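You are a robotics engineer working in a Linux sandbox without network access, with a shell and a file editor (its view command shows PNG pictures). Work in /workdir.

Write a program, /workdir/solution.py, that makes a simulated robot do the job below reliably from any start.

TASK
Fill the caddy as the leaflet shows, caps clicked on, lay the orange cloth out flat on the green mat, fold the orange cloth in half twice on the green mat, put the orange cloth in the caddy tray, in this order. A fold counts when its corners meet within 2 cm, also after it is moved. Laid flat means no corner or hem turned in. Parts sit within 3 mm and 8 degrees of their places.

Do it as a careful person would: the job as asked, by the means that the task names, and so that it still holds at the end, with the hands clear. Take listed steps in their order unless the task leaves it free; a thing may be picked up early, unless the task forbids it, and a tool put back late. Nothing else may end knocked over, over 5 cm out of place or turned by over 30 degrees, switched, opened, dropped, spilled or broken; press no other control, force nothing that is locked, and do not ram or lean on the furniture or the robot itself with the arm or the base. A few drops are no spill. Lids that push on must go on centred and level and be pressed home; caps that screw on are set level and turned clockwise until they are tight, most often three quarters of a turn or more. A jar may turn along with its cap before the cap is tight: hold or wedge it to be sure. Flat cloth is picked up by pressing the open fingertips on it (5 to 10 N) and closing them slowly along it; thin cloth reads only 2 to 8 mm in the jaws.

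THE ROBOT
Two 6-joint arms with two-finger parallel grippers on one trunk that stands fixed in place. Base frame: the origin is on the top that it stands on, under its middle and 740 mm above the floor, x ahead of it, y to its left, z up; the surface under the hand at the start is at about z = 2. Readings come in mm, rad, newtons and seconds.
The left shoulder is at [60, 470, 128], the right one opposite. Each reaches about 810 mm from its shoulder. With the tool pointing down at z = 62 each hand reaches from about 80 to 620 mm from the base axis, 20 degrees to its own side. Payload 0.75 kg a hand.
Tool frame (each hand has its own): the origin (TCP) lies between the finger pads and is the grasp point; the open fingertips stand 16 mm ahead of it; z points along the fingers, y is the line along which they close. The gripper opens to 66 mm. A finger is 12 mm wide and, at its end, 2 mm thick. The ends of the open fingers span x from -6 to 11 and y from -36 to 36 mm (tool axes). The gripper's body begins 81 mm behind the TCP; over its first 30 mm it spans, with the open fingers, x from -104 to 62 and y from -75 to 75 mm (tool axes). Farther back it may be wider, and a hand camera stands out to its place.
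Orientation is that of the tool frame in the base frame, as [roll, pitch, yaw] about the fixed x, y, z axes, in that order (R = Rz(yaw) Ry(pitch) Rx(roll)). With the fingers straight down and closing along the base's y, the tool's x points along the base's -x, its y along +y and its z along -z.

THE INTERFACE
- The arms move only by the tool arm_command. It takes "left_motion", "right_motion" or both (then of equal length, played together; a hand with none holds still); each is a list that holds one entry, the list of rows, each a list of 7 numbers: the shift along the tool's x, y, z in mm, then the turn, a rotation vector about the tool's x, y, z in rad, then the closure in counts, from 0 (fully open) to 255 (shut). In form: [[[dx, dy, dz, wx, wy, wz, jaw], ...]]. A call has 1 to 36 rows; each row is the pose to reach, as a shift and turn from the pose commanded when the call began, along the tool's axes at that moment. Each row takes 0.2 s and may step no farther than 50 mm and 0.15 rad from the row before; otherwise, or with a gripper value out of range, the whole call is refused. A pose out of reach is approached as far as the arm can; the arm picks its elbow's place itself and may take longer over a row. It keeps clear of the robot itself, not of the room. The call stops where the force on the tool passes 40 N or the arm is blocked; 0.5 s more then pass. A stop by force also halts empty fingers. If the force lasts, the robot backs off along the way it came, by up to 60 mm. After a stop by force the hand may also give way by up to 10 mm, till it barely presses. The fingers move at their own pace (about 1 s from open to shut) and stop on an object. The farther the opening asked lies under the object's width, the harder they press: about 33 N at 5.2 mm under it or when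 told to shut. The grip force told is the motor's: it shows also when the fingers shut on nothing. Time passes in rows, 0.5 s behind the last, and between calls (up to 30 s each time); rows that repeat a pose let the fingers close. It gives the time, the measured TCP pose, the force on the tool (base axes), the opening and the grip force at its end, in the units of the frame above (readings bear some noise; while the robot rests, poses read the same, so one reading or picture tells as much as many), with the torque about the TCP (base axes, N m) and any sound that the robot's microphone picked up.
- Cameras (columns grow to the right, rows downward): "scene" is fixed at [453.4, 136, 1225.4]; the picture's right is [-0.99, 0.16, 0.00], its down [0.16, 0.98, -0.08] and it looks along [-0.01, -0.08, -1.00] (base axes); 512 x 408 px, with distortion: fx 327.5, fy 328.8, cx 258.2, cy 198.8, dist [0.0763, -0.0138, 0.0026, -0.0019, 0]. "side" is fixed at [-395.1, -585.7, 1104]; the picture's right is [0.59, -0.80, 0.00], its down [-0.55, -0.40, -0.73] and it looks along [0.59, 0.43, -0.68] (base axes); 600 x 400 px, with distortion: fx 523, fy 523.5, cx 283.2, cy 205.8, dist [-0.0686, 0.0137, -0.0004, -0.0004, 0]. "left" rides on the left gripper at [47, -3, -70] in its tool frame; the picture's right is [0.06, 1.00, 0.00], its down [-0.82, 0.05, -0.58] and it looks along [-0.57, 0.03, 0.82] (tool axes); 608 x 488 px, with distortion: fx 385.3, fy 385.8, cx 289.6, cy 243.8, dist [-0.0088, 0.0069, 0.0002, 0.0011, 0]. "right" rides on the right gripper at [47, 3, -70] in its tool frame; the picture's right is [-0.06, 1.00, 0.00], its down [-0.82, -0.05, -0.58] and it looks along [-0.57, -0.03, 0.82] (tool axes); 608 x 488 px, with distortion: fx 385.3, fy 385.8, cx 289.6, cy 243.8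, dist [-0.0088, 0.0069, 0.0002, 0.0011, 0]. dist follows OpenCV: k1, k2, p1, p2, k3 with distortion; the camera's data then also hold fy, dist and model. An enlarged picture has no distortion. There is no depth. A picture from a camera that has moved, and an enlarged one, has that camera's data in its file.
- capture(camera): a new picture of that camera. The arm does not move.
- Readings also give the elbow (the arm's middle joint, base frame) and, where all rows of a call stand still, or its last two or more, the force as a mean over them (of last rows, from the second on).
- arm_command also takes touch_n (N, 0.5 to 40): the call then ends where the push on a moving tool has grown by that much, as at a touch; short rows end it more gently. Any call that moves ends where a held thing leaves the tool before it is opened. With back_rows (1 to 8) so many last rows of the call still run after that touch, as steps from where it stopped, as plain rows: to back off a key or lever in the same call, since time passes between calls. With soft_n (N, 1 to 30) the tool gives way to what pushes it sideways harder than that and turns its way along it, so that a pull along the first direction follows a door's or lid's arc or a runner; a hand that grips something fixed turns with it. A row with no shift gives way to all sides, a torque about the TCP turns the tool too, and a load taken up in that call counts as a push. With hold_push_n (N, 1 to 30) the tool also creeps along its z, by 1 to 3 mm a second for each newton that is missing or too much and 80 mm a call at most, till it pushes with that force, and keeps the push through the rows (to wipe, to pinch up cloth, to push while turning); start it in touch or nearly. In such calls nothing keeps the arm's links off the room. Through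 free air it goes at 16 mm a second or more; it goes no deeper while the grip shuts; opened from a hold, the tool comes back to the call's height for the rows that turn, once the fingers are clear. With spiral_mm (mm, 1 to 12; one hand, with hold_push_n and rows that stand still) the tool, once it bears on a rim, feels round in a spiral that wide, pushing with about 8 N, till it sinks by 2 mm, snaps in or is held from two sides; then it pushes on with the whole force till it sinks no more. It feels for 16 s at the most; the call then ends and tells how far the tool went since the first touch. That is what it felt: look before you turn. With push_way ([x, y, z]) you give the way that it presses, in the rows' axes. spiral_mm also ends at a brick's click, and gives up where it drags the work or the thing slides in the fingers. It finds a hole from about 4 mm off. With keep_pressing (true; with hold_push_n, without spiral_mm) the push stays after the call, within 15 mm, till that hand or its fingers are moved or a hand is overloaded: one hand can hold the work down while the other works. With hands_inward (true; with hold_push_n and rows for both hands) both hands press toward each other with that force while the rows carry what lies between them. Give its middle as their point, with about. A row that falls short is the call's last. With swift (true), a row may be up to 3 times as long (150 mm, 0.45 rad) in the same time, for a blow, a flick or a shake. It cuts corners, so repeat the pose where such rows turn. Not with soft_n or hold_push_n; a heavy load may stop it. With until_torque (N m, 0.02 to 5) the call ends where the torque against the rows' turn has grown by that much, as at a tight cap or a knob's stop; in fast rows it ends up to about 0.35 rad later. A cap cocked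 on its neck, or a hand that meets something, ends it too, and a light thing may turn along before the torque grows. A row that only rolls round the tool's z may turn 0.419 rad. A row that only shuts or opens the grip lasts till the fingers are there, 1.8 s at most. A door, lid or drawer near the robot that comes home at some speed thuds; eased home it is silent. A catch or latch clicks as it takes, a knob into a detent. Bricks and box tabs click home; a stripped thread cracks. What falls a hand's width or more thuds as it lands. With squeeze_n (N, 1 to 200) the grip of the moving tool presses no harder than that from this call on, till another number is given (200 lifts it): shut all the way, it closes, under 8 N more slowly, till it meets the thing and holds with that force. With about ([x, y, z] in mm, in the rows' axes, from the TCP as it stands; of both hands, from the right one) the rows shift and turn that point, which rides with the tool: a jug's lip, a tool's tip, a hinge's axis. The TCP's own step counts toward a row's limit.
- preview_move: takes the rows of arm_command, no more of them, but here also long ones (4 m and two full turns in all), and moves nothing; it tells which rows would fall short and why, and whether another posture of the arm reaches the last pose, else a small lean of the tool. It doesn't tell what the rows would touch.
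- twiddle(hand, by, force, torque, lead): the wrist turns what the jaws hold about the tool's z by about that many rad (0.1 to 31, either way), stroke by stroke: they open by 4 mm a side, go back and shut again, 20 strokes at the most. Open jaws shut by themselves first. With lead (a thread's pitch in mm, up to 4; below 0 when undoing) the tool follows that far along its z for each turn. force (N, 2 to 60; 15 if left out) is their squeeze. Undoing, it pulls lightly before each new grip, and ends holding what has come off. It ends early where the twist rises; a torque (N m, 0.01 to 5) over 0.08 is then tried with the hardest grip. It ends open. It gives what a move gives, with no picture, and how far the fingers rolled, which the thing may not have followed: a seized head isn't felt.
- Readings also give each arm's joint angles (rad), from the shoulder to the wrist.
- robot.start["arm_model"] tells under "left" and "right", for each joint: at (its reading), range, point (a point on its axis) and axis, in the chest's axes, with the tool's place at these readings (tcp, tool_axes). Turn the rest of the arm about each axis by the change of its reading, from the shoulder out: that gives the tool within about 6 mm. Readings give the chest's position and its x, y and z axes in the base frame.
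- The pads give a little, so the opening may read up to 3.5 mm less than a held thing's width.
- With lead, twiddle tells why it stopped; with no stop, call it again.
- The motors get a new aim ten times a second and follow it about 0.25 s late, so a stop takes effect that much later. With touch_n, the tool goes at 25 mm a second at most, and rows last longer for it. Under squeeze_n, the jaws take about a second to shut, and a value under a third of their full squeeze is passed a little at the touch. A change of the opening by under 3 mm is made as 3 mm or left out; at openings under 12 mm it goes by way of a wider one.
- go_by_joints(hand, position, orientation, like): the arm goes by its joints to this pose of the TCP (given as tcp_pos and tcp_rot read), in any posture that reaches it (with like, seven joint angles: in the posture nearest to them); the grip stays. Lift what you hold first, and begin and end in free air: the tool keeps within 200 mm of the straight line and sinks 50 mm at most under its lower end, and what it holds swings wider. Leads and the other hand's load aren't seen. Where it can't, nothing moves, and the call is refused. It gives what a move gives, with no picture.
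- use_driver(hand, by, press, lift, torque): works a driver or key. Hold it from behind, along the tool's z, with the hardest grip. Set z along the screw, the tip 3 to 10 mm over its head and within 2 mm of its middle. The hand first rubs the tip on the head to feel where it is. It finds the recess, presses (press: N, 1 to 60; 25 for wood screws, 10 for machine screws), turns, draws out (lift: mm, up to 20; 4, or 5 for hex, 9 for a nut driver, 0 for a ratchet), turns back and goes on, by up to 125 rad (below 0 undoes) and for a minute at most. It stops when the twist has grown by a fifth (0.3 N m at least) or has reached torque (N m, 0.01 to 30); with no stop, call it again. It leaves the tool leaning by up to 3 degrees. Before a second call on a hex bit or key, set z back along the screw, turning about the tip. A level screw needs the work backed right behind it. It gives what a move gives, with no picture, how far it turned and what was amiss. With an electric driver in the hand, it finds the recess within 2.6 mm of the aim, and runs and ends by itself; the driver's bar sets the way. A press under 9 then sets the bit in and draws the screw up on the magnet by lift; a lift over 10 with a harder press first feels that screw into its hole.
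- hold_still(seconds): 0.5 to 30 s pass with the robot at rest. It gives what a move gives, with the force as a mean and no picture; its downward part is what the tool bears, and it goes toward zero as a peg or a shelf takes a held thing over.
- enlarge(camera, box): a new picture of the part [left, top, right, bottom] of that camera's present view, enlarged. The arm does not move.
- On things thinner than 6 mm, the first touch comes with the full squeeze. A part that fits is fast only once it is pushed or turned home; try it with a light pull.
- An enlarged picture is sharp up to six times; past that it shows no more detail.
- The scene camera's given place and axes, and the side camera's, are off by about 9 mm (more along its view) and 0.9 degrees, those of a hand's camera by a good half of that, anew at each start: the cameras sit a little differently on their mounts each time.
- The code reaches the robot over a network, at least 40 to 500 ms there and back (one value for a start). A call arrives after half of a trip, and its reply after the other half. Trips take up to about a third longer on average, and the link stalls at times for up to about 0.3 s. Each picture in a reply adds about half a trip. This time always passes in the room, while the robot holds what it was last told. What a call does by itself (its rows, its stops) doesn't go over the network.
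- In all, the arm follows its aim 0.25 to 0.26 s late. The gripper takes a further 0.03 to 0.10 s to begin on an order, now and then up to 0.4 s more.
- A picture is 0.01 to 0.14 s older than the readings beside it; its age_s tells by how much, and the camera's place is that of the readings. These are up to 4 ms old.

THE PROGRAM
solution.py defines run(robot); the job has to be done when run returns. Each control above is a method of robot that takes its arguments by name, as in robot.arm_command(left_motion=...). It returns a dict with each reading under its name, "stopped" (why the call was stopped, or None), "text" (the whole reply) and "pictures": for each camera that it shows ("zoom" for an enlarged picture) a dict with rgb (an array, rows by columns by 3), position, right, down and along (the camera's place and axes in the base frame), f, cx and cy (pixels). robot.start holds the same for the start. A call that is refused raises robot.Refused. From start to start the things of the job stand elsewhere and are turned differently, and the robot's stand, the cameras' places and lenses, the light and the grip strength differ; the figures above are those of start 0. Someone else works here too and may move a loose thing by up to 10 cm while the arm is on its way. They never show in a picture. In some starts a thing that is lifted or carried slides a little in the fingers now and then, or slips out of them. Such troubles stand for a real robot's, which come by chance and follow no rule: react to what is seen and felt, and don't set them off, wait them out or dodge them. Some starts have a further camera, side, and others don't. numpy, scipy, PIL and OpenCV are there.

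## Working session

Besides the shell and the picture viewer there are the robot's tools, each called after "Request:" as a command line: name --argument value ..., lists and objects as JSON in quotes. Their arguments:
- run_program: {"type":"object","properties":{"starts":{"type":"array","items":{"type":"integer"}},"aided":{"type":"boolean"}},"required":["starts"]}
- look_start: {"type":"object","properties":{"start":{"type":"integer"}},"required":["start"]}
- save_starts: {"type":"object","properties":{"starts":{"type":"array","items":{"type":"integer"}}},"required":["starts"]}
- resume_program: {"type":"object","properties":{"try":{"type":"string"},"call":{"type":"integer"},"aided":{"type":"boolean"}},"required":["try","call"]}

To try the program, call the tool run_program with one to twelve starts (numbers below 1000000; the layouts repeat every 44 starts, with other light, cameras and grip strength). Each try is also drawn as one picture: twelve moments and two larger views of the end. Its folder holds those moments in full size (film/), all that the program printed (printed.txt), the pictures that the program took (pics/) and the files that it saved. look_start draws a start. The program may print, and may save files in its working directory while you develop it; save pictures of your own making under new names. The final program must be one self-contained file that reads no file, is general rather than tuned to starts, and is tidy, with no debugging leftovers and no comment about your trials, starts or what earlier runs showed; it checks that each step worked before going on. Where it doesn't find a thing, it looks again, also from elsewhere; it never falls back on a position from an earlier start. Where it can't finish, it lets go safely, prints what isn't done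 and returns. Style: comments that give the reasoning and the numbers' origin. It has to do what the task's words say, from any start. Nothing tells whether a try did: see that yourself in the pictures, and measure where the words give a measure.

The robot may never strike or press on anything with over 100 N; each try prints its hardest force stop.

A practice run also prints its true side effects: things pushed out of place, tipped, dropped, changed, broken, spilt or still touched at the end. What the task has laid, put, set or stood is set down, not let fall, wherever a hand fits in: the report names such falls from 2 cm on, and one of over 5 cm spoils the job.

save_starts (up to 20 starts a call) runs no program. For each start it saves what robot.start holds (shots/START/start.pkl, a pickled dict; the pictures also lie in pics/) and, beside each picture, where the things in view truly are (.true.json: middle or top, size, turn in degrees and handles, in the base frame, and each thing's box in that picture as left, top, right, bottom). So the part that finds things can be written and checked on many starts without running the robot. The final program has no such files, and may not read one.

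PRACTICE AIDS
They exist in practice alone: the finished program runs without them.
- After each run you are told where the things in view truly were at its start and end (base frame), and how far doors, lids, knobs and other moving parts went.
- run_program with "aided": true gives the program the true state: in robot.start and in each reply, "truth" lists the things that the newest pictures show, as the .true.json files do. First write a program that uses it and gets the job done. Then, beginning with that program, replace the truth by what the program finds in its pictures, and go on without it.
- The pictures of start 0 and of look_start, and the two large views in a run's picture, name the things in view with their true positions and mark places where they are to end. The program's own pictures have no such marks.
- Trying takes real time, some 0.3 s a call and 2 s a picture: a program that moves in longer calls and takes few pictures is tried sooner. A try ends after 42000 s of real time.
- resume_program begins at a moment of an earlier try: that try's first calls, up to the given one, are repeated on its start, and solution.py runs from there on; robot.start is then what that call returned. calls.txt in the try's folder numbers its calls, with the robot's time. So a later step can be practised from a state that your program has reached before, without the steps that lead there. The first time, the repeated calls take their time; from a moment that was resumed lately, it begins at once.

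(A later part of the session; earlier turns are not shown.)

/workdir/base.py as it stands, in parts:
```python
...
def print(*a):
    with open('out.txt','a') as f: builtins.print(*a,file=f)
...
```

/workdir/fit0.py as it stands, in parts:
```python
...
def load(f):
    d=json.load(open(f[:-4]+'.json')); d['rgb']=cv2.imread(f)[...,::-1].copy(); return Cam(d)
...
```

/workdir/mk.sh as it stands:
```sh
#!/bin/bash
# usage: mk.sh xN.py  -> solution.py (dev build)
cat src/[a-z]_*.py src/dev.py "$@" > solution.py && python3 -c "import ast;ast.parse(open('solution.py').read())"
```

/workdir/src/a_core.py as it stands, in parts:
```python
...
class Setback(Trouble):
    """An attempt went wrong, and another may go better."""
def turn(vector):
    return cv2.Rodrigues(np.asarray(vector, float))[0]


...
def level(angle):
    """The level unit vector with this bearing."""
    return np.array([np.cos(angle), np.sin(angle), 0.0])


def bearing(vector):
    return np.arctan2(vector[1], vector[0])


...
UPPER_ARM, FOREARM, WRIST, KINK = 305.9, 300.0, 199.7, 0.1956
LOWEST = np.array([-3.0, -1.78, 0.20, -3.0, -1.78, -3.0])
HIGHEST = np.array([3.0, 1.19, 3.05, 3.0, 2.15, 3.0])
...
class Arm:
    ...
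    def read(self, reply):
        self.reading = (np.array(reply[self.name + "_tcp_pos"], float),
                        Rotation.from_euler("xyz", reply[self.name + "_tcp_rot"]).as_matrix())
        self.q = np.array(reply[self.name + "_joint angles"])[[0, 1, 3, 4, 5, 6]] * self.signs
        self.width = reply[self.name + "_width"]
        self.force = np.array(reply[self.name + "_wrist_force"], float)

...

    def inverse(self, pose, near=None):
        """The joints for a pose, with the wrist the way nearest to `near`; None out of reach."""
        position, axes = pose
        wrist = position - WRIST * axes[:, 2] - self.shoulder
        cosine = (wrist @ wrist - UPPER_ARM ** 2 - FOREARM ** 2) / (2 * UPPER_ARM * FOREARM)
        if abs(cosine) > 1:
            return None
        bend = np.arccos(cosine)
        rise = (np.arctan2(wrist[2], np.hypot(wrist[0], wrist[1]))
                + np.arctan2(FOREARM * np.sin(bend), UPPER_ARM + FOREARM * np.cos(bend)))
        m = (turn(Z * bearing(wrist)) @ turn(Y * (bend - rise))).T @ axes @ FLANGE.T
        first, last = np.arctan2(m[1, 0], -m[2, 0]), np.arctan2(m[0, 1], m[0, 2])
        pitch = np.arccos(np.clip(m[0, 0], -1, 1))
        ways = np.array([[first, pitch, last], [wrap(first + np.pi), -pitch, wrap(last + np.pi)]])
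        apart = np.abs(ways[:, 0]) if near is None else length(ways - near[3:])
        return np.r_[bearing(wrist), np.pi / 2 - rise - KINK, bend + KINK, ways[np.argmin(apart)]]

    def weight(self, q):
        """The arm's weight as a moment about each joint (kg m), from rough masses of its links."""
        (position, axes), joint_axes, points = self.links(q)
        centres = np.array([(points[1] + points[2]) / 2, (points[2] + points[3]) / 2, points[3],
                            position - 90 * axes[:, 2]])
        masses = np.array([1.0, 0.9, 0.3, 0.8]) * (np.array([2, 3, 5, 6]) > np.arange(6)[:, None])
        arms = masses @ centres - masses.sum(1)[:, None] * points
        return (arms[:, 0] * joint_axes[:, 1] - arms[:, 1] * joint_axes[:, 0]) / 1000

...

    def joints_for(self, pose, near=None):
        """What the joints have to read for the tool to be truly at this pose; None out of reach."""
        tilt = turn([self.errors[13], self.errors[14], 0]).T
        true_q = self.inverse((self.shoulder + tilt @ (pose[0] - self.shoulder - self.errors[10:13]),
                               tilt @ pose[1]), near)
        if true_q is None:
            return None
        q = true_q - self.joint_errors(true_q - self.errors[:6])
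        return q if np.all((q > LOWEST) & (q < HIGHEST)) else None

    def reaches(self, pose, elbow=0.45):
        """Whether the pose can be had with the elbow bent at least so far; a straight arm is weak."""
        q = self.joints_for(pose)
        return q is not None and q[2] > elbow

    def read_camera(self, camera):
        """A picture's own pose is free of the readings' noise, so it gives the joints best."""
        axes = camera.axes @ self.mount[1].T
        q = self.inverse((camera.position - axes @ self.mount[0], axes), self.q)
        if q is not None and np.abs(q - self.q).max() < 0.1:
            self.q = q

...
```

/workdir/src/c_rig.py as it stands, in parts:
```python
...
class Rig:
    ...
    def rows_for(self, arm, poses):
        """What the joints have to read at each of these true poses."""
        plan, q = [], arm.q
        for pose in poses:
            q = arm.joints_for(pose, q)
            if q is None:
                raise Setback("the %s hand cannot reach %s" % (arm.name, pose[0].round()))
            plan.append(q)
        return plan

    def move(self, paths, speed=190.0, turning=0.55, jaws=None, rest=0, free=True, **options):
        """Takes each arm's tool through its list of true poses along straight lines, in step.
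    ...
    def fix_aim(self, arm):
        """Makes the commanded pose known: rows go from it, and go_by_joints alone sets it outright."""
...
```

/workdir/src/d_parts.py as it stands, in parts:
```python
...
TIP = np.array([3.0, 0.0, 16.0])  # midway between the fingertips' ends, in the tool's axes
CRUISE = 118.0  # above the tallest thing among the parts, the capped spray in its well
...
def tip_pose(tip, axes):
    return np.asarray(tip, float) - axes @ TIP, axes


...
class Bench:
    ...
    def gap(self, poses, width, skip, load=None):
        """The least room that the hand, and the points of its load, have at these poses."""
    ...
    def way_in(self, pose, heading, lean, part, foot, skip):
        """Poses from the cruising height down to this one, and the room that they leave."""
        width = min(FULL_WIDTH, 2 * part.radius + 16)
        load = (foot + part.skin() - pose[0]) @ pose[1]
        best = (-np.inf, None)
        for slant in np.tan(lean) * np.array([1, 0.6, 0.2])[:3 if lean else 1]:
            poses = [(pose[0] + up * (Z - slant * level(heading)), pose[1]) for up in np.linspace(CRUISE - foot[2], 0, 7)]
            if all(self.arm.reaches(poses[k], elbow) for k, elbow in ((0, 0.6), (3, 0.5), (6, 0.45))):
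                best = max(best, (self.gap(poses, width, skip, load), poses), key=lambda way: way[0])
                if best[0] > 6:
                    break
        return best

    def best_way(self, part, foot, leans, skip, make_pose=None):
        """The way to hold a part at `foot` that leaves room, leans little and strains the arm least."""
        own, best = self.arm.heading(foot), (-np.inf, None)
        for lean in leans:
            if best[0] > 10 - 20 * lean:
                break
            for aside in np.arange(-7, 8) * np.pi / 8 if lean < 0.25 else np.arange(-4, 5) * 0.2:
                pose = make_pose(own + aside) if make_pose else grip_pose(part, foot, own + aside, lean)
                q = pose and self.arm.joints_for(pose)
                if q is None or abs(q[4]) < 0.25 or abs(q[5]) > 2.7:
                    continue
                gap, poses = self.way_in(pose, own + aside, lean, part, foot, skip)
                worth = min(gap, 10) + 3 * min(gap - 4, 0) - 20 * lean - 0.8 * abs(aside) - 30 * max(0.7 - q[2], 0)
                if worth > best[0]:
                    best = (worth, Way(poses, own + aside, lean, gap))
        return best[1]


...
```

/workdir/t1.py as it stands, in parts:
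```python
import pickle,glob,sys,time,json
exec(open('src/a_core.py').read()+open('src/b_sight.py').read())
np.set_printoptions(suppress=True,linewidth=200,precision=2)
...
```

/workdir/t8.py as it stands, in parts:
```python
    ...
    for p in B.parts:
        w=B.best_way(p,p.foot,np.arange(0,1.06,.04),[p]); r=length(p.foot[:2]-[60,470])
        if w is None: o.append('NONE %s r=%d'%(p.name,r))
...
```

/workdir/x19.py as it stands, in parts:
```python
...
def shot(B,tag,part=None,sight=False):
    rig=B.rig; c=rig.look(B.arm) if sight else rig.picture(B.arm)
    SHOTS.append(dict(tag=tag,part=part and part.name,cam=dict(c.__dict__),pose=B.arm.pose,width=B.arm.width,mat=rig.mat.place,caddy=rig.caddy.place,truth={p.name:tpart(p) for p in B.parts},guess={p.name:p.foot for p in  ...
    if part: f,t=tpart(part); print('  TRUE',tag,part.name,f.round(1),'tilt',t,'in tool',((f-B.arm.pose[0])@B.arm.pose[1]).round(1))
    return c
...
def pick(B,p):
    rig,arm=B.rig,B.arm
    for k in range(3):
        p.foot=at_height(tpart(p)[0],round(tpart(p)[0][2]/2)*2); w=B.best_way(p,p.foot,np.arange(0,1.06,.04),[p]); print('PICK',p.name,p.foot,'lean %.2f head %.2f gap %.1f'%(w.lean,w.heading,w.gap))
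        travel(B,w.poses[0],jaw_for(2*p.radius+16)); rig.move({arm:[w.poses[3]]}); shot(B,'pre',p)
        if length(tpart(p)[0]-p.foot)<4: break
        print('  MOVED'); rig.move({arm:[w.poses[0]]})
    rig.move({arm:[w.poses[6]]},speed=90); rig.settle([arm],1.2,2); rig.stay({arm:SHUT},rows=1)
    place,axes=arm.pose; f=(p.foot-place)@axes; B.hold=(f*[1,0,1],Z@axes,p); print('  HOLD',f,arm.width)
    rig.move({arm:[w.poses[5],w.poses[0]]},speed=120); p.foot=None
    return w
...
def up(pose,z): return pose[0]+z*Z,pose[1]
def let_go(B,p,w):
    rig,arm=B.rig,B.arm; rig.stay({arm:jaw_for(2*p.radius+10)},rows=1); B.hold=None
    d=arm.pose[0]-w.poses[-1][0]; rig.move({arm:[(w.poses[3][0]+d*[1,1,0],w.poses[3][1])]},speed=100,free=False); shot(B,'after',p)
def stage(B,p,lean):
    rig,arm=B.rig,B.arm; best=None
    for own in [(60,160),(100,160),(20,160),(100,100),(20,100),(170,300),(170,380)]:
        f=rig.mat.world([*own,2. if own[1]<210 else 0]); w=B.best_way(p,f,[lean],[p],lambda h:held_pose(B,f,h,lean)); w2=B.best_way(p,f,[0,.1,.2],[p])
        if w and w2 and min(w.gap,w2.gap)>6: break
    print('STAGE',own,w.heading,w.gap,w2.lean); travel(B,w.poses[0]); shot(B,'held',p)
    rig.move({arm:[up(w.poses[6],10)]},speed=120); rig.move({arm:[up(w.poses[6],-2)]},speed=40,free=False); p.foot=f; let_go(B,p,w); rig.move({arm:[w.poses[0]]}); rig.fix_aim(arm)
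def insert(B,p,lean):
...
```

```bash
cd /workdir && python3 - <<'E'
s=open('src/a_core.py').read()
s=s.replace('''    def inverse(self, pose, near=None):
        """The joints for a pose, with the wrist the way nearest to `near`; None out of reach."""''','''    def inverse(self, pose):
        """The joints for a pose, with the wrist bent the way that it starts; None out of reach."""''')
a=s.index("        first, last = np.arctan2(m[1, 0]"); b=s.index("    def weight(self")
s=s[:a]+'''        return np.array([bearing(wrist), np.pi / 2 - rise - KINK, bend + KINK, np.arctan2(m[1, 0], -m[2, 0]),
                         np.arccos(np.clip(m[0, 0], -1, 1)), np.arctan2(m[0, 1], m[0, 2])])

'''+s[b:]
s=s.replace("def joints_for(self, pose, near=None):","def joints_for(self, pose):")
s=s.replace('''(pose[0] - self.shoulder - self.errors[10:13]),
                               tilt @ pose[1]), near)''','''(pose[0] - self.shoulder - self.errors[10:13]), tilt @ pose[1]))''')
s=s.replace("axes @ self.mount[0], axes), self.q)","axes @ self.mount[0], axes))")
s=s.replace("LOWEST = np.array([-3.0, -1.78, 0.20, -3.0, -1.78, -3.0])","LOWEST = np.array([-3.0, -1.78, 0.20, -3.0, 0.05, -3.0])")
s=s.replace('''        """Whether the pose can be had with the elbow bent at least so far; a straight arm is weak."""
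        q = self.joints_for(pose)
        return q is not None and q[2] > elbow''','''        """Whether the pose can be had with elbow and wrist bent; straight, they fall short of commands."""
        q = self.joints_for(pose)
        return q is not None and q[2] > elbow and q[4] > 0.22''')
open('src/a_core.py','w').write(s)
s=open('src/c_rig.py').read()
s=s.replace('''        plan, q = [], arm.q
        for pose in poses:
            q = arm.joints_for(pose, q)
            if q is None:
                raise Setback("the %s hand cannot reach %s" % (arm.name, pose[0].round()))
            plan.append(q)
        return plan''','''        plan = [arm.joints_for(pose) for pose in poses]
        if any(q is None for q in plan):
            raise Setback("the %s hand cannot reach %s" % (arm.name, poses[-1][0].round()))
        return plan''')
open('src/c_rig.py','w').write(s)
s=open('src/d_parts.py').read()
a=s.index("        for slant in np.tan(lean)"); b=s.index("    def best_way(")
s=s[:a]+'''        for slant, raised in ((0.8, 0), (0.4, 0), (0.8, 0.5), (0.4, 0.5), (0, 0))[-1 if lean == 0 else 0:]:
            # Far out, the hand has to come up as it draws back, or the wrist would straighten.
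            poses = [tip_pose(pose[0] + pose[1] @ TIP + share * (CRUISE - foot[2]) * (Z - slant * np.tan(lean) * level(heading)),
                              turn(np.cross(Z, level(heading)) * raised * lean * share) @ pose[1])
                     for share in np.linspace(1, 0, 7)]
            if all(self.arm.reaches(poses[k], elbow) for k, elbow in ((0, 0.6), (2, 0.5), (4, 0.45), (5, 0.45))):
                best = max(best, (self.gap(poses, width, skip, load), poses), key=lambda way: way[0])
                if best[0] > 6:
                    break
        return best

'''+s[b:]
s=s.replace("if q is None or abs(q[4]) < 0.25 or abs(q[5]) > 2.7:","if q is None or q[2] < 0.45 or q[4] < 0.25 or np.abs(q[[3, 5]]).max() > 2.7:")
s=s.replace("np.arange(-4, 5) * 0.2:","np.arange(-5, 6) * 0.2:")
open('src/d_parts.py','w').write(s)
s=open('x19.py').read()
s=s.replace("hold=getattr(B,'hold',None)","hold=B.hold and B.hold[:2]").replace("np.arange(0,1.06,.04)","np.arange(0,1.06,.05)")
s=s.replace("rig.move({arm:[w.poses[5],w.poses[0]]},speed=120); p.foot=None","rig.move({arm:w.poses[5::-1][::2]+w.poses[:1]},speed=120); p.foot=None")
open('x19.py','w').write(s)
E
sed -i 's/np.arange(0,1.06,.04)/np.arange(0,1.06,.05)/' t8.py; python3 t8.py | tail -12; ./mk.sh x19.py; python3 dry2.py 4,21,29,26 q; python3 - <<'E'
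import pickle
print({tuple(round(x) for x in pickle.load(open(f'/workdir/shots/{s}/start.pkl','rb'))['arm_model']['left']['point'][1]) for s in range(44)})
E
```

```text
16 -40.0 ['putty pot r=713 lean 0.70 aside 0.0 gap 5 elb 0.71', 'black cap r=720 lean 0.70 aside 0.0 gap 5 elb 0.67']
17 -40.0 ['teal cap r=741 lean 0.85 aside 0.0 gap 17 elb 0.68']
19 -40.0 ['black cap r=736 lean 0.85 aside 0.0 gap 14 elb 0.76']
21 -40.0 ['teal cap r=778 lean 1.05 aside 0.0 gap 9 elb 0.56']
23 -40.0 ['swab tube r=734 lean 0.85 aside 0.0 gap 13 elb 0.74']
24 -40.0 ['teal cap r=676 lean 1.05 aside -0.8 gap 8 elb 0.94']
26 -90.0 ['putty pot r=749 lean 1.05 aside 0.2 gap 10 elb 0.82']
29 -40.0 ['NONE black cap r=761']
36 -40.0 ['putty pot r=734 lean 0.85 aside 0.0 gap 18 elb 0.75']
40 -40.0 ['putty pot r=715 lean 0.95 aside 0.6 gap 11 elb 0.70']
41 -40.0 ['purple cap r=747 lean 0.85 aside 0.0 gap 13 elb 0.65']
[(0, np.float64(0.62)), (0.2, np.float64(0.46)), (0.35, np.float64(0.35)), (0.5, np.float64(0.18)), (0.7, np.float64(0.1))] 64.99201703071594
start 4
  TRAVEL gap 1.9608329554408783
STAGE (60, 160) -0.15226112631035627 10.999999999999904 0
WARN left [436. 347. 138.] elbow 1.68 pitch 0.29 step 0.54
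STAGE (60, 160) -0.5522611263103563 13.711196354153074 0
STAGE (60, 160) -0.5522611263103563 10.019762371411879 0
start 21
  TRAVEL gap -4.264416894098073
STAGE (60, 160) -0.15226112631035627 10.999999999999932 0
WARN left [436. 347. 138.] elbow 1.67 pitch 0.29 step 0.54
STAGE (60, 160) -0.35226112631035633 18.973905137193885 0
  TRAVEL gap 5.535688528039433
start 29
STAGE (60, 160) -0.35226112631035633 11.542337113687758 0
Traceback (most recent call last):
  File "<string>", line 1328, in dev_run
  File "<string>", line 1417, in job
  File "<string>", line 1367, in pick
AttributeError: 'NoneType' object has no attribute 'lean'

start 26
  TRAVEL gap -6.1685112158649735
STAGE (60, 160) -0.21897726819192875 18.24455691072292 0
STAGE (60, 160) -0.8189772681919288 47.200691573424244 0.1
{(60, 470, 0)}
```

```bash
cd /workdir && python3 - <<'E'
s=open('x19.py').read()
s=s.replace("np.arange(0,1.06,.05)","np.r_[np.arange(0,.8,.05),np.arange(.8,1.07,.025)]").replace("let_go(B,p,w); rig.move({arm:[w.poses[0]]}); rig.fix_aim(arm)","let_go(B,p,w); rig.move({arm:w.poses[2::-1]}); rig.fix_aim(arm)")
s=s.replace("rig.move({arm:[w.poses[3]]}); shot(B,'pre',p)","rig.move({arm:w.poses[1:4]}); shot(B,'pre',p)").replace("rig.move({arm:[w.poses[6]]},speed=90)","rig.move({arm:w.poses[4:]},speed=100)")
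s=s.replace("rig.move({arm:[up(w.poses[6],10)]},speed=120)","rig.move({arm:w.poses[1:6]+[up(w.poses[6],6)]},speed=120)")
open('x19.py','w').write(s)
E
./mk.sh x19.py; python3 dry2.py 29,24,21,16 q
```

```text
start 29
STAGE (60, 160) -0.35226112631035633 11.542337113687758 0
STAGE (60, 160) -0.15226112631035627 10.999999999999936 0
WARN left [427. 214. 107.] elbow 2.23 pitch 0.25 step 0.35
WARN left [435. 206. 121.] elbow 1.41 pitch 0.31 step 0.55
  TRAVEL gap 5.535688528039493
start 24
  TRAVEL gap 2.1631281436881213
STAGE (60, 160) -0.15226112631035627 11.0 0
  TRAVEL gap -5.691295329822229
WARN left [436. 347. 138.] elbow 1.67 pitch 0.29 step 0.54
STAGE (60, 160) -0.5522611263103563 9.89230280857148 0
start 21
  TRAVEL gap -4.264416894098073
STAGE (60, 160) -0.15226112631035627 10.999999999999957 0
WARN left [436. 347. 138.] elbow 1.67 pitch 0.29 step 0.54
STAGE (60, 160) -0.35226112631035633 18.973905137193885 0
  TRAVEL gap 5.535688528039433
start 16
STAGE (60, 160) -1.1522611263103564 26.522131373741352 0
STAGE (60, 160) -0.35226112631035633 12.334902438127912 0
  TRAVEL gap 5.64659652092417
```

Request:
run_program --starts '[0,4,16,21,24,29]' --aided true

```text
start 0: the program ran to its end; ended at 383 s after 226 calls; force stops 0; side effects: none; picture: runs/031_start0/film.png
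truly, at the start (base frame, mm): screen spray middle [521.0, 206.0, 45.0], turned 75.0 degrees; putty pot middle [591.0, 72.0, 22.0], turned -143.0 degrees; red dust brush middle [535.0, 291.0, 39.0], turned -65.0 degrees; yellow swab tube middle [617.0, 315.0, 35.0], turned 80.0 degrees; teal spray cap middle [651.0, 364.0, 13.0], turned 139.0 degrees; purple pot cap middle [592.0, 159.0, 5.0], turned -45.0 degrees; black tube cap middle [646.0, 234.0, 7.0], turned 14.0 degrees; orange cloth middle [360.0, -372.0, 21.0], its own corners [[334.0, -402.0, 1.0], [409.0, -458.0, 1.0], [375.0, -459.0, 14.0], [321.0, -250.0, 1.0]], 24% lying open; green mat top [374.0, -40.0, 2.0], turned -90.0 degrees; caddy tray top [306.0, 280.0, 4.0], turned -90.0 degrees; test charger middle [345.0, 795.0, 19.0], turned -90.0 degrees; yellow mended phone middle [467.0, 755.0, 77.0], turned -90.0 degrees; green mended phone middle [467.0, 675.0, 77.0], turned -90.0 degrees; blue mended phone middle [467.0, 835.0, 77.0], turned -90.0 degrees; charging lead plug middle [282.0, 602.0, 4.0], turned 0.0 degrees; charging lead plug middle [324.0, 602.0, 4.0], turned 0.0 degrees
truly, at the end (base frame, mm): screen spray middle [433.0, 379.0, 49.0], turned 90.0 degrees; putty pot middle [435.0, 326.0, 26.0], turned -145.0 degrees; red dust brush middle [491.0, 150.0, 9.0], turned 27.0 degrees; yellow swab tube middle [423.0, 289.0, 33.0], turned 77.0 degrees; teal spray cap middle [431.0, 376.0, 91.0], turned 119.0 degrees; purple pot cap middle [442.0, 313.0, 43.0], turned 20.0 degrees; black tube cap middle [444.0, 190.0, 9.0], turned -111.0 degrees; orange cloth middle [360.0, -372.0, 21.0], its own corners [[334.0, -402.0, 1.0], [409.0, -458.0, 1.0], [375.0, -459.0, 14.0], [321.0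, -250.0, 1.0]], 24% lying open; green mat top [374.0, -40.0, 2.0], turned -90.0 degrees; caddy tray top [309.0, 308.0, 4.0], turned -88.0 degrees; care caddy middle [340.0, 309.0, 12.0], turned -88.0 degrees; white charging lead middle [303.0, 494.0, 2.0]; white charging lead middle [225.0, 494.0, 2.0]; white charging lead middle [381.0, 494.0, 2.0]; black mended phone middle [467.0, 595.0, 77.0], turned -90.0 degrees; charging lead plug middle [282.0, 602.0, 4.0], turned 0.0 degrees

start 4: the program ran to its end; ended at 481 s after 267 calls; force stops 0; side effects: none; picture: runs/031_start4/film.png
truly, at the start (base frame, mm): screen spray middle [591.0, 235.0, 45.0], turned 178.0 degrees; putty pot middle [669.0, 275.0, 22.0], turned -3.0 degrees; red dust brush middle [560.0, 317.0, 39.0], turned -81.0 degrees; yellow swab tube middle [461.0, 411.0, 35.0], turned 150.0 degrees; teal spray cap middle [656.0, -19.0, 13.0], turned -50.0 degrees; purple pot cap middle [680.0, 442.0, 5.0], turned -62.0 degrees; black tube cap middle [689.0, 157.0, 7.0], turned 75.0 degrees; orange cloth middle [283.0, -396.0, 15.0], its own corners [[262.0, -416.0, 1.0], [351.0, -465.0, 1.0], [293.0, -464.0, 33.0], [276.0, -298.0, 1.0]], 21% lying open; green mat top [374.0, -40.0, 2.0], turned -90.0 degrees; caddy tray top [306.0, 280.0, 4.0], turned -90.0 degrees; yellow mended phone middle [467.0, 755.0, 77.0], turned -90.0 degrees; green mended phone middle [467.0, 675.0, 77.0], turned -90.0 degrees; test charger middle [345.0, 795.0, 19.0], turned -90.0 degrees; blue mended phone middle [467.0, 835.0, 77.0], turned -90.0 degrees; black mended phone middle [467.0, 595.0, 77.0], turned -90.0 degrees; charging lead plug middle [324.0, 602.0, 4.0], turned 0.0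 degrees
truly, at the end (base frame, mm): screen spray middle [442.0, 359.0, 49.0], turned -172.0 degrees; putty pot middle [443.0, 305.0, 26.0], turned 30.0 degrees; red dust brush middle [444.0, 248.0, 63.0], turned -139.0 degrees; yellow swab tube middle [420.0, 227.0, 33.0], turned 65.0 degrees; teal spray cap middle [442.0, 359.0, 85.0], turned 2.0 degrees; purple pot cap middle [517.0, 251.0, 5.0], turned -153.0 degrees; black tube cap middle [439.0, 198.0, 31.0], turned 89.0 degrees; orange cloth middle [283.0, -396.0, 15.0], its own corners [[262.0, -416.0, 1.0], [351.0, -465.0, 1.0], [293.0, -464.0, 33.0], [276.0, -298.0, 1.0]], 21% lying open; green mat top [374.0, -40.0, 2.0], turned -90.0 degrees; caddy tray top [317.0, 288.0, 4.0], turned -88.0 degrees; care caddy middle [348.0, 288.0, 12.0], turned -88.0 degrees; white charging lead middle [303.0, 494.0, 2.0]; white charging lead middle [381.0, 494.0, 2.0]; white charging lead middle [225.0, 494.0, 2.0]; black mended phone middle [467.0, 595.0, 77.0], turned -90.0 degrees; charging lead plug middle [282.0, 602.0, 4.0], turned 0.0 degrees

start 16: the program ran to its end; ended at 393 s after 238 calls; force stops 0; side effects: none; picture: runs/031_start16/film.png
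truly, at the start (base frame, mm): screen spray middle [448.0, 431.0, 45.0], turned 86.0 degrees; putty pot middle [663.0, 89.0, 22.0], turned 98.0 degrees; red dust brush middle [613.0, 228.0, 39.0], turned -67.0 degrees; yellow swab tube middle [588.0, 101.0, 35.0], turned -71.0 degrees; teal spray cap middle [518.0, 399.0, 13.0], turned 5.0 degrees; purple pot cap middle [534.0, 261.0, 5.0], turned 170.0 degrees; black tube cap middle [702.0, 144.0, 7.0], turned -6.0 degrees; orange cloth middle [346.0, -385.0, 18.0], its own corners [[315.0, -386.0, 1.0], [342.0, -494.0, 1.0], [292.0, -417.0, 37.0], [409.0, -309.0, 1.0]], 23% lying open; green mat top [374.0, -40.0, 2.0], turned -90.0 degrees; caddy tray top [306.0, 280.0, 4.0], turned -90.0 degrees; care caddy middle [337.0, 280.0, 12.0], turned -90.0 degrees; white charging lead middle [303.0, 494.0, 2.0]; white charging lead middle [225.0, 494.0, 2.0]; white charging lead middle [381.0, 494.0, 2.0]; caddy leaflet middle [642.0, -276.0, 133.0], turned -92.0 degrees
truly, at the end (base frame, mm): screen spray middle [428.0, 340.0, 49.0], turned 77.0 degrees; putty pot middle [426.0, 286.0, 26.0], turned 43.0 degrees; red dust brush middle [532.0, 262.0, 7.0], turned -146.0 degrees; yellow swab tube middle [423.0, 200.0, 39.0], turned -73.0 degrees; teal spray cap middle [428.0, 340.0, 85.0], turned -4.0 degrees; purple pot cap middle [426.0, 286.0, 45.0], turned 143.0 degrees; black tube cap middle [523.0, 184.0, 7.0], turned 93.0 degrees; orange cloth middle [346.0, -385.0, 18.0], its own corners [[315.0, -386.0, 1.0], [342.0, -494.0, 1.0], [292.0, -417.0, 37.0], [409.0, -309.0, 1.0]], 23% lying open; green mat top [374.0, -40.0, 2.0], turned -90.0 degrees; caddy tray top [299.0, 277.0, 4.0], turned -92.0 degrees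; care caddy middle [330.0, 275.0, 12.0], turned -92.0 degrees; white charging lead middle [303.0, 494.0, 2.0]; white charging lead middle [381.0, 494.0, 2.0]; white charging lead middle [225.0, 494.0, 2.0]; black mended phone middle [467.0, 595.0, 77.0], turned -90.0 degrees; charging lead plug middle [324.0, 602.0, 4.0], turned 0.0 degrees

start 21: the program ran to its end; ended at 187 s after 98 calls; force stops 0; side effects: none; picture: runs/031_start21/film.png
truly, at the start (base frame, mm): screen spray middle [571.0, 129.0, 45.0], turned -50.0 degrees; putty pot middle [572.0, 346.0, 22.0], turned -103.0 degrees; red dust brush middle [609.0, 178.0, 39.0], turned -88.0 degrees; yellow swab tube middle [513.0, 279.0, 35.0], turned -154.0 degrees; teal spray cap middle [661.0, -25.0, 13.0], turned -179.0 degrees; purple pot cap middle [555.0, 451.0, 5.0], turned -90.0 degrees; black tube cap middle [693.0, 315.0, 7.0], turned -36.0 degrees; orange cloth middle [361.0, -381.0, 20.0], its own corners [[335.0, -422.0, 1.0], [411.0, -481.0, 1.0], [345.0, -453.0, 20.0], [360.0, -321.0, 1.0]], 21% lying open; green mat top [374.0, -40.0, 2.0], turned -90.0 degrees; caddy tray top [306.0, 280.0, 4.0], turned -90.0 degrees; yellow mended phone middle [467.0, 755.0, 77.0], turned -90.0 degrees; green mended phone middle [467.0, 675.0, 77.0], turned -90.0 degrees; test charger middle [345.0, 795.0, 19.0], turned -90.0 degrees; blue mended phone middle [467.0, 835.0, 77.0], turned -90.0 degrees; black mended phone middle [467.0, 595.0, 77.0], turned -90.0 degrees; charging lead plug middle [324.0, 602.0, 4.0], turned 0.0 degrees
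truly, at the end (base frame, mm): screen spray middle [436.0, 347.0, 49.0], turned -22.0 degrees; putty pot middle [434.0, 292.0, 26.0], turned -146.0 degrees; red dust brush middle [609.0, 178.0, 39.0], turned -88.0 degrees; yellow swab tube middle [434.0, 207.0, 39.0], turned -144.0 degrees; teal spray cap middle [661.0, -25.0, 13.0], turned -179.0 degrees; purple pot cap middle [555.0, 451.0, 5.0], turned -90.0 degrees; black tube cap middle [693.0, 315.0, 7.0], turned -36.0 degrees; orange cloth middle [361.0, -381.0, 20.0], its own corners [[335.0, -422.0, 1.0], [411.0, -481.0, 1.0], [345.0, -453.0, 20.0], [360.0, -321.0, 1.0]], 21% lying open; green mat top [374.0, -40.0, 2.0], turned -90.0 degrees; caddy tray top [307.0, 280.0, 4.0], turned -91.0 degrees; care caddy middle [338.0, 279.0, 12.0], turned -91.0 degrees; white charging lead middle [381.0, 494.0, 2.0]; white charging lead middle [303.0, 494.0, 2.0]; white charging lead middle [225.0, 494.0, 2.0]; black mended phone middle [467.0, 595.0, 77.0], turned -90.0 degrees; caddy leaflet middle [646.0, -285.0, 133.0], turned -90.0 degrees

start 24: the program ran to its end; ended at 474 s after 247 calls; force stops 0; side effects: none; picture: runs/031_start24/film.png
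truly, at the start (base frame, mm): screen spray middle [584.0, 177.0, 45.0], turned -143.0 degrees; putty pot middle [555.0, 332.0, 22.0], turned -177.0 degrees; red dust brush middle [607.0, 271.0, 39.0], turned -92.0 degrees; yellow swab tube middle [665.0, 385.0, 35.0], turned -104.0 degrees; teal spray cap middle [701.0, 255.0, 13.0], turned -54.0 degrees; purple pot cap middle [659.0, 123.0, 5.0], turned -149.0 degrees; black tube cap middle [555.0, 232.0, 7.0], turned -63.0 degrees; orange cloth middle [344.0, -384.0, 25.0], its own corners [[318.0, -411.0, 1.0], [392.0, -464.0, 1.0], [336.0, -461.0, 32.0], [382.0, -305.0, 9.0]], 20% lying open; green mat top [374.0, -40.0, 2.0], turned -90.0 degrees; caddy tray top [306.0, 280.0, 4.0], turned -90.0 degrees; test charger middle [345.0, 795.0, 19.0], turned -90.0 degrees; yellow mended phone middle [467.0, 755.0, 77.0], turned -90.0 degrees; green mended phone middle [467.0, 675.0, 77.0], turned -90.0 degrees; blue mended phone middle [467.0, 835.0, 77.0], turned -90.0 degrees; charging lead plug middle [324.0, 602.0, 4.0], turned 0.0 degrees; charging lead plug middle [282.0, 602.0, 4.0], turned 0.0 degrees
truly, at the end (base frame, mm): screen spray middle [520.0, 387.0, 15.0], turned 102.0 degrees; putty pot middle [666.0, 310.0, 22.0], turned 178.0 degrees; red dust brush middle [433.0, 246.0, 63.0], turned -122.0 degrees; yellow swab tube middle [657.0, 49.0, 9.0], turned -40.0 degrees; teal spray cap middle [701.0, 255.0, 13.0], turned -54.0 degrees; purple pot cap middle [449.0, 283.0, 29.0], turned -146.0 degrees; black tube cap middle [431.0, 199.0, 11.0], turned -76.0 degrees; orange cloth middle [344.0, -384.0, 25.0], its own corners [[318.0, -411.0, 1.0], [392.0, -464.0, 1.0], [336.0, -461.0, 32.0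], [382.0, -305.0, 9.0]], 20% lying open; green mat top [374.0, -40.0, 2.0], turned -90.0 degrees; caddy tray top [307.0, 276.0, 4.0], turned -92.0 degrees; care caddy middle [338.0, 275.0, 12.0], turned -92.0 degrees; white charging lead middle [303.0, 494.0, 2.0]; white charging lead middle [381.0, 494.0, 2.0]; white charging lead middle [225.0, 494.0, 2.0]; black mended phone middle [467.0, 595.0, 77.0], turned -90.0 degrees; charging lead plug middle [324.0, 602.0, 4.0], turned 0.0 degrees

start 29: the program ran to its end; ended at 386 s after 237 calls; force stops 1, the hardest at 42 N; side effects: none; picture: runs/031_start29/film.png
truly, at the start (base frame, mm): screen spray middle [554.0, 343.0, 45.0], turned -24.0 degrees; putty pot middle [561.0, 200.0, 22.0], turned 46.0 degrees; red dust brush middle [641.0, 221.0, 39.0], turned -122.0 degrees; yellow swab tube middle [607.0, 331.0, 35.0], turned -126.0 degrees; teal spray cap middle [536.0, 421.0, 13.0], turned 81.0 degrees; purple pot cap middle [691.0, 248.0, 5.0], turned -107.0 degrees; black tube cap middle [680.0, 28.0, 7.0], turned 172.0 degrees; orange cloth middle [306.0, -405.0, 24.0], its own corners [[266.0, -430.0, 1.0], [336.0, -493.0, 1.0], [286.0, -484.0, 23.0], [306.0, -311.0, 5.0]], 18% lying open; green mat top [374.0, -40.0, 2.0], turned -90.0 degrees; caddy tray top [306.0, 280.0, 4.0], turned -90.0 degrees; test charger middle [345.0, 795.0, 19.0], turned -90.0 degrees; yellow mended phone middle [467.0, 755.0, 77.0], turned -90.0 degrees; green mended phone middle [467.0, 675.0, 77.0], turned -90.0 degrees; blue mended phone middle [467.0, 835.0, 77.0], turned -90.0 degrees; charging lead plug middle [282.0, 602.0, 4.0], turned 0.0 degrees; charging lead plug middle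 [324.0, 602.0, 4.0], turned 0.0 degrees
truly, at the end (base frame, mm): screen spray middle [439.0, 351.0, 49.0], turned -30.0 degrees; putty pot middle [410.0, 280.0, 46.0], turned 25.0 degrees; red dust brush middle [441.0, 279.0, 31.0], turned 174.0 degrees; yellow swab tube middle [620.0, 221.0, 9.0], turned 20.0 degrees; teal spray cap middle [439.0, 351.0, 85.0], turned 84.0 degrees; purple pot cap middle [439.0, 297.0, 9.0], turned -96.0 degrees; black tube cap middle [422.0, 205.0, 31.0], turned -167.0 degrees; orange cloth middle [306.0, -405.0, 24.0], its own corners [[266.0, -430.0, 1.0], [336.0, -493.0, 1.0], [286.0, -484.0, 23.0], [306.0, -311.0, 5.0]], 18% lying open; green mat top [374.0, -40.0, 2.0], turned -90.0 degrees; caddy tray top [311.0, 285.0, 4.0], turned -91.0 degrees; care caddy middle [342.0, 285.0, 12.0], turned -91.0 degrees; white charging lead middle [303.0, 494.0, 2.0]; white charging lead middle [381.0, 494.0, 2.0]; white charging lead middle [225.0, 494.0, 2.0]; black mended phone middle [467.0, 595.0, 77.0], turned -90.0 degrees; charging lead plug middle [324.0, 602.0, 4.0], turned 0.0 degrees
```

```bash
cd /workdir; ls runs | tail -6; grep -vE "sight|gbj" runs/031_start0/out.txt | grep -E "PICK|HOLD|INSERT|OFF|SPIRAL|PRESS|TRUE (in|after|pressed|low)|TEXT|SOUND|SETB|STAGE|Error" | cut -c1-260 | head -90
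```

```text
031_start0
031_start16
031_start21
031_start24
031_start29
031_start4
PICK spray [514.3 208.    0. ] lean 0.00 head -0.52 gap 36.7
  HOLD [ 2.5 -0.6 50.6] 28.5
INSERT spray [426.1 351.    4. ] head -0.31 gap 18.5
  TRUE low spray [424.3 351.   35. ] tilt 0 in tool [ 3.  -1.1 49.8]
  OFF [ 1.8 -0.3 26. ]
     TEXT 
  SPIRAL [ 8.2  6.4 -1.5] stopped in row 3 (left hand): it sank and bears again, or is held from two sides; the commanded pose is now the measured one None
  TRUE in spray [434.3 357.    4. ] tilt 0 in tool [ 4.7 -0.4 49.3]
  TRUE after spray [434.3 357.    4. ] tilt 0 in tool [ 10.7  -1.6 110.4]
PICK putty pot [584.2  74.    0. ] lean 0.45 head -0.65 gap 44.6
  HOLD [18.   0.5 37.7] 36.5
STAGE (60, 160) -0.7584769031319143 36.58977424290894 0
  TRUE after putty pot [428.3 123.    2.5] tilt 0 in tool [ 22.2  -0.8 100.6]
PICK putty pot [428.3 123.    2. ] lean 0.00 head -0.76 gap 37.8
  HOLD [ 0.6  0.5 39.9] 36.5
INSERT putty pot [426.2 297.    4. ] head -0.83 gap 7.9
  TRUE low putty pot [425.3 297.   35.5] tilt 0 in tool [ 0.7 -0.4 39.5]
  OFF [-0.4 -0.3 22.9]
     TEXT 
  SPIRAL [ 7.6  4.9 -0.2] stopped in row 3 (left hand): it sank and bears again, or is held from two sides; the commanded pose is now the measured one None
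  TRUE in putty pot [434.3 302.    4.5] tilt 2 in tool [ 0.8 -0.  39.2]
  TRUE after putty pot [433.3 302.    4.5] tilt 0 in tool [  6.9  -3.2 100.6]
PICK swab tube [610.3 317.    0. ] lean 0.15 head -0.27 gap 27.7
  HOLD [ 9.8 -0.7 52.8] 16.6
INSERT swab tube [426.3 211.    4. ] head -0.62 gap 20.6
  TRUE low swab tube [426.3 211.   34. ] tilt 0 in tool [ 9.9 -0.8 53.1]
  OFF [ 1.1 -1.2 25.7]
  SPIRAL [ 7.  -2.6 20.3] None None
  TRUE in swab tube [433.3 208.   24. ] tilt 0 in tool [11.9 -1.  52.4]
  TRUE after swab tube [427.3 241.   -2. ] tilt 88 in tool [41.9 13.5 93.7]
PICK teal cap [644.3 365.9   0. ] lean 0.25 head -0.18 gap 12.2
  HOLD [ 5.4  0.  21.1] 23.7
INSERT teal cap [426.1 351.   72. ] head -0.31 gap 33.4
  TRUE low teal cap [426.3 350.  103.5] tilt 0 in tool [ 6.2 -1.3 21.3]
  OFF [ 3.1 -1.  21.2]
  SPIRAL [ 2.7 -1.6 21.7] None None
  TRUE in teal cap [428.3 349.   93.5] tilt 1 in tool [ 5.8 -0.9 20.8]
  TRUE after teal cap [427.3 349.   83.5] tilt 39 in tool [23.6 -0.7 66.6]
  PRESS 15 [-1.9 -2.   3.2] None None
  PRESS 30 [ 2.  -4.8  3.3] None None
  TRUE pressed teal cap [432.3 354.   78.5] tilt 18 in tool [-1.7  6.2 60.6]
PICK purple cap [585.3 161.    0. ] lean 0.20 head -0.53 gap 48.6
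  HOLD [ 3.3  0.7 18. ] 36.6
INSERT purple cap [426.2 297.   39. ] head 0.74 gap 14.5
  TRUE low purple cap [426.3 296.   57. ] tilt 0 in tool [ 4.  -0.9 17.9]
  OFF [-0.3 -0.4 10.9]
  SPIRAL [-0.1 -2.   7.3] None None
  TRUE in purple cap [427.3 294.   47. ] tilt 2 in tool [ 4.3 -0.7 17.2]
  TRUE after purple cap [426.3 294.   45. ] tilt 12 in tool [11.7 -2.2 49.8]
  PRESS 15 [ 9.8 -4.7  7.1] None None
  PRESS 30 [  8.2  -8.2 -19.5] None None
  TRUE pressed purple cap [433.3 305.   37. ] tilt 61 in tool [-8.8  2.3 59.5]
PICK black cap [639.3 235.9   0. ] lean 0.25 head -0.38 gap 15.4
  HOLD [ 6.6 -1.6 19.4] 17.8
INSERT black cap [426.3 211.   66. ] head -0.62 gap 48.9
  TRUE low black cap [426.3 211.   85. ] tilt 0 in tool [ 7.2 -0.5 19.4]
  OFF [ 0.7 -0.5 11.2]
  SPIRAL [  3.2  -0.1 -43.4] None None
  TRUE in black cap [430.3 210.   24. ] tilt 1 in tool [ 6.4 -1.  18.6]
  TRUE after black cap [432.3 214.   24. ] tilt 0 in tool [ 28.3  -5.6 101.2]
  PRESS 15 [  1.1  -1.7 -39.6] None None
  PRESS 30 [  1.6  -6.3 -68.1] None None
  TRUE pressed black cap [437.3 192.    2. ] tilt 90 in tool [-16.7  -9.7 133.3]
PICK brush [528.3 293.    0. ] lean 0.00 head -0.36 gap 42.0
  HOLD [ 3.3 -0.8 49.4] 12.6
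INSERT brush [426.2 249.    4. ] head -1.33 gap 12.9
  TRUE low brush [426.3 250.   37. ] tilt 0 in tool [ 3.8 -0.  49. ]
  OFF [ 0.3  0.  23.2]
  SPIRAL [-1.1 -1.9 19.6] None None
  TRUE in brush [425.3 248.   24. ] tilt 0 in tool [ 4.7 -1.  49.2]
  TRUE after brush [484.3 152.  -30. ] tilt 90 in tool [-110.7   31.1  129.6]
```

```bash
cd /workdir; python3 - <<'E'
import pickle
L=pickle.load(open('runs/031_start0/log.pkl','rb'))
for i,l in enumerate(L):
    if 'spiral_mm' in l['kw']:
        print(i+1,round(l['time_s']-[x for x in L[:i] if 'time_s' in x][-1]['time_s'],1),repr(l['text'][:l['text'].find('time_s')])[:300],[k for k in l if not k.startswith(('left','right','chest'))], l['left_wrist_force'], repr(l['text'][-120:]))
E
for s in 0 4 16 21 24 29; do echo == $s; grep -E "^INSERT|OFF|SPIRAL|PRESS|SOUND|SETB|Error|MOVED" runs/031_start$s/out.txt | cut -c1-110 | sed 's/stopped in row . (left hand)//; s/None//g; s/head.*//' | tr -s ' ' | tr '\n' ' ' | sed 's/INSERT/\n/g' ; echo; done
```

```text
55 15.7 '' ['stopped', 'text', 'time_s', 'the left tool went since the first touch', 'stopped in row 3 (left hand)', 'truth', 'call', 'kw', 'wall'] [1.9, -0.3, 3.6] 'ped in row 3 (left hand): it sank and bears again, or is held from two sides; the commanded pose is now the measured one'
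91 14.2 '' ['stopped', 'text', 'time_s', 'the left tool went since the first touch', 'stopped in row 3 (left hand)', 'truth', 'call', 'kw', 'wall'] [-2.4, 0.1, 1.5] 'ped in row 3 (left hand): it sank and bears again, or is held from two sides; the commanded pose is now the measured one'
112 17.9 '' ['stopped', 'text', 'time_s', 'the left tool went since the first touch', 'truth', 'call', 'kw', 'wall'] [-4.1, 0.6, 10.3] '.8, 0.0]\nchest position: [0.1, 0.1, 128.0]\nchest axes: [[1.0, 0.0, 0.0001], [0.0, 1.0, 0.0001], [-0.0001, -0.0001, 1.0]]'
134 16.9 '' ['stopped', 'text', 'time_s', 'the left tool went since the first touch', 'truth', 'call', 'kw', 'wall'] [-3.2, 0.3, 9.1] '.7, 0.0]\nchest position: [0.1, 0.1, 128.0]\nchest axes: [[1.0, 0.0, 0.0002], [0.0, 1.0, 0.0001], [-0.0002, -0.0001, 1.0]]'
164 17.9 '' ['stopped', 'text', 'time_s', 'the left tool went since the first touch', 'truth', 'call', 'kw', 'wall'] [-4.8, 1.7, 10.8] '.7, 0.0]\nchest position: [0.1, 0.1, 128.0]\nchest axes: [[1.0, 0.0, 0.0002], [0.0, 1.0, 0.0001], [-0.0002, -0.0001, 1.0]]'
191 20.5 '' ['stopped', 'text', 'time_s', 'the left tool went since the first touch', 'truth', 'call', 'kw', 'wall'] [-6.3, 0.5, 9.3] '2, -0.4]\nchest position: [0.1, 0.1, 128.0]\nchest axes: [[1.0, 0.0, 0.0001], [0.0, 1.0, 0.0001], [-0.0001, -0.0001, 1.0]]'
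218 17.5 '' ['stopped', 'text', 'time_s', 'the left tool went since the first touch', 'truth', 'call', 'kw', 'wall'] [-5.6, 1.6, 10.6] '3, -0.1]\nchest position: [0.1, 0.1, 128.0]\nchest axes: [[1.0, 0.0, 0.0002], [0.0, 1.0, 0.0001], [-0.0002, -0.0001, 1.0]]'
== 0

 spray [426.1 351. 4. ]   OFF [ 1.8 -0.3 26. ]  SPIRAL [ 8.2 6.4 -1.5] : it sank and bears again, or is held from two sides; th 
 putty pot [426.2 297. 4. ]   OFF [-0.4 -0.3 22.9]  SPIRAL [ 7.6 4.9 -0.2] : it sank and bears again, or is held from two sides; th 
 swab tube [426.3 211. 4. ]   OFF [ 1.1 -1.2 25.7]  SPIRAL [ 7. -2.6 20.3]  
 teal cap [426.1 351. 72. ]   OFF [ 3.1 -1. 21.2]  SPIRAL [ 2.7 -1.6 21.7]   PRESS 15 [-1.9 -2. 3.2]   PRESS 30 [ 2. -4.8 3.3]  
 purple cap [426.2 297. 39. ]   OFF [-0.3 -0.4 10.9]  SPIRAL [-0.1 -2. 7.3]   PRESS 15 [ 9.8 -4.7 7.1]   PRESS 30 [ 8.2 -8.2 -19.5]  
 black cap [426.3 211. 66. ]   OFF [ 0.7 -0.5 11.2]  SPIRAL [ 3.2 -0.1 -43.4]   PRESS 15 [ 1.1 -1.7 -39.6]   PRESS 30 [ 1.6 -6.3 -68.1]  
 brush [426.2 249. 4. ]   OFF [ 0.3 0. 23.2]  SPIRAL [-1.1 -1.9 19.6]  
== 4

 spray [440. 347.8 4. ]   OFF [-0.1 0.4 22.7]  SPIRAL [ 6.3 4.4 -0.7] : it sank and bears again, or is held from two sides; th 
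 putty pot [440. 293.8 4. ]   OFF [ 0.3 0.3 22.9]  SPIRAL [ 6.7 9.5 -0.4] : it sank and bears again, or is held from two sides; th 
 swab tube [439.9 207.8 4. ]   OFF [-0.2 0.5 20.9]  SPIRAL [ 5.6 -1.7 19.7]  
 teal cap [440. 347.8 72. ]   OFF [ 2.8 -1.4 21.3]  SPIRAL [ 3. -2.2 21.4]   PRESS 15 [ 0.3 2.6 10.5]   PRESS 30 [ 5.7 10.4 1.9]  
 purple cap [440. 293.8 39. ]   OFF [0.2 1.3 9.3]  SPIRAL [10.3 3.6 5.2]   PRESS 15 [ 6.3 -2.5 -2.1]   PRESS 30 [10.1 -4.3 -1.7]  
 black cap [439.9 207.8 66. ]   OFF [-0.6 0.8 9.5]  SPIRAL [ 1.7 -6.5 -43.6] : it sank and bears again, or is held from two sides;  PRESS 15 [ 0.9 -0.3 -34.9]   PRESS 30 [ 5.1 -4.2 -42. ]  
 brush [440. 245.8 4. ]   OFF [-1.2 -0. 22.4]  SPIRAL [11.3 1.1 20.2]  
== 16

 spray [441.3 345.7 4. ]   OFF [-1. 0.1 22.1]  SPIRAL [ 1.5 -5.7 -1.1] : it sank and bears again, or is held from two sides; th 
 putty pot [441. 291.7 4. ]   OFF [ 1.2 -0.1 25.1]  SPIRAL [-0.7 -3.6 0.7] : it sank and bears again, or is held from two sides; th 
 swab tube [440.4 205.7 4. ]   OFF [ 0.3 0.2 22.7]  SPIRAL [-7.9 -2.9 -5.4] : it sank and bears again, or is held from two sides; th 
 teal cap [441.3 345.7 72. ]   OFF [ 1. -1.5 15.4]  SPIRAL [ 8. -4.2 10.4]   PRESS 15 [ 4.1 -0.4 1.4]   PRESS 30 [ 8.3 -1.8 1. ]  
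 purple cap [441. 291.7 39. ]   OFF [-0.8 -0.4 10.6]  SPIRAL [-8. -5.3 1.3] : it sank and bears again, or is held from two sides; th  PRESS 15 [ 2. -1.1 2.1]   PRESS 30 [ 5.1 -2.5 1.2]  
 black cap [440.4 205.7 66. ]   OFF [ 0.7 -0.3 11. ]  SPIRAL [-0.1 -4.4 7.3]   PRESS 15 [ 1.4 4.2 -36.2]   PRESS 30 [ 2.3 6.9 -55.9]  
 brush [440.6 243.7 4. ]   OFF [ 0.1 -0.2 22.9]  SPIRAL [ 0.9 -0.8 19.8]  
== 21

 spray [434.2 342.5 4. ]   OFF [-0.6 -1.1 22.8]  SPIRAL [ 0. -2.2 -0. ]  
 putty pot [433.9 288.5 4. ]   OFF [ 0.3 -0.4 22.4]  SPIRAL [-1.6 -2.3 -0.5]  
 swab tube [433.4 202.5 4. ]   OFF [-0.3 -0.5 22.7]  SPIRAL [-0.4 -0.5 -0.2]  AttributeError: 'Type' object has no attribute 'lean' 
== 24

 spray [433.9 351.3 4. ]   OFF [ 0.6 0.5 23.4]  SPIRAL [ 0.3 -0.7 -3.1]  
 putty pot [434.3 297.3 4. ]   OFF [-0.6 0.1 22.5]  SPIRAL [ -2.7 -2.6 -22.9]  
 swab tube [434.8 211.3 4. ]   OFF [-0.9 -0.4 22.8]  SPIRAL [-0.3 -3.1 19.6]  
 teal cap [433.9 351.3 72. ]   OFF [-1.1 1. 9.5]  SPIRAL [ 0.3 -0.1 -68.2]   PRESS 15 [ 5.4 -0.5 -27.2]   PRESS 30 [ 7. -1.3 -73.7]  
 purple cap [434.3 297.3 39. ]   OFF [-0.1 0.2 11.1]  SPIRAL [ 7.8 -4. -21.6] : it sank and bears again, or is held from two sides;  PRESS 15 [ 1.5 -0.5 -15.5]   PRESS 30 [ 4.5 -1.5 -15.2]  
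 black cap [434.8 211.3 66. ]   OFF [ 0.4 -0.7 12.5]  SPIRAL [ 3.3 -3.5 -43.8]   PRESS 15 [ 1.2 -2.1 -39.5]   PRESS 30 [ 8. -2. -55.8]  
 brush [434.6 249.3 4. ]   OFF [-0.1 -0.4 24.2]  SPIRAL [-0.6 -1.5 18.1]  
== 29

 spray [427.6 352.4 4. ]   OFF [ 0.5 -1.2 24.7]  SPIRAL [10.8 4.4 -1.9] : it sank and bears again, or is held from two sides; th 
 putty pot [427.7 298.4 4. ]   OFF [-1.7 0.9 23. ]  SPIRAL [-8.7 -5.8 16.7]  
 swab tube [427.9 212.4 4. ]   OFF [ 2.2 -0.8 26.4]  SPIRAL [11. -2.6 18.8]  
 teal cap [427.6 352.4 72. ]   OFF [ 1.1 -0.1 14.7]  SPIRAL [10.1 -1.2 -3.8] : it sank and bears again, or is held from two sides; th  PRESS 15 [ 7.2 -7.3 0.5]   PRESS 30 [ 11.6 -11.8 0.3]  
 purple cap [427.7 298.4 39. ]  SETBACK a move was stopped: : the force on the tool passed its limit at 42 N (the  
 black cap [427.9 212.4 66. ]   OFF [ 0.3 -0.2 10.9]  SPIRAL [ -0.8 0.1 -45.3]   PRESS 15 [ 5.5 -7.8 -21.4]   PRESS 30 [ 8.7 -13.7 -55.3]  
 brush [427.8 250.4 4. ]   OFF [-0.8 -0.4 22.8]  SPIRAL [ 2. -5.2 19.1]  
```

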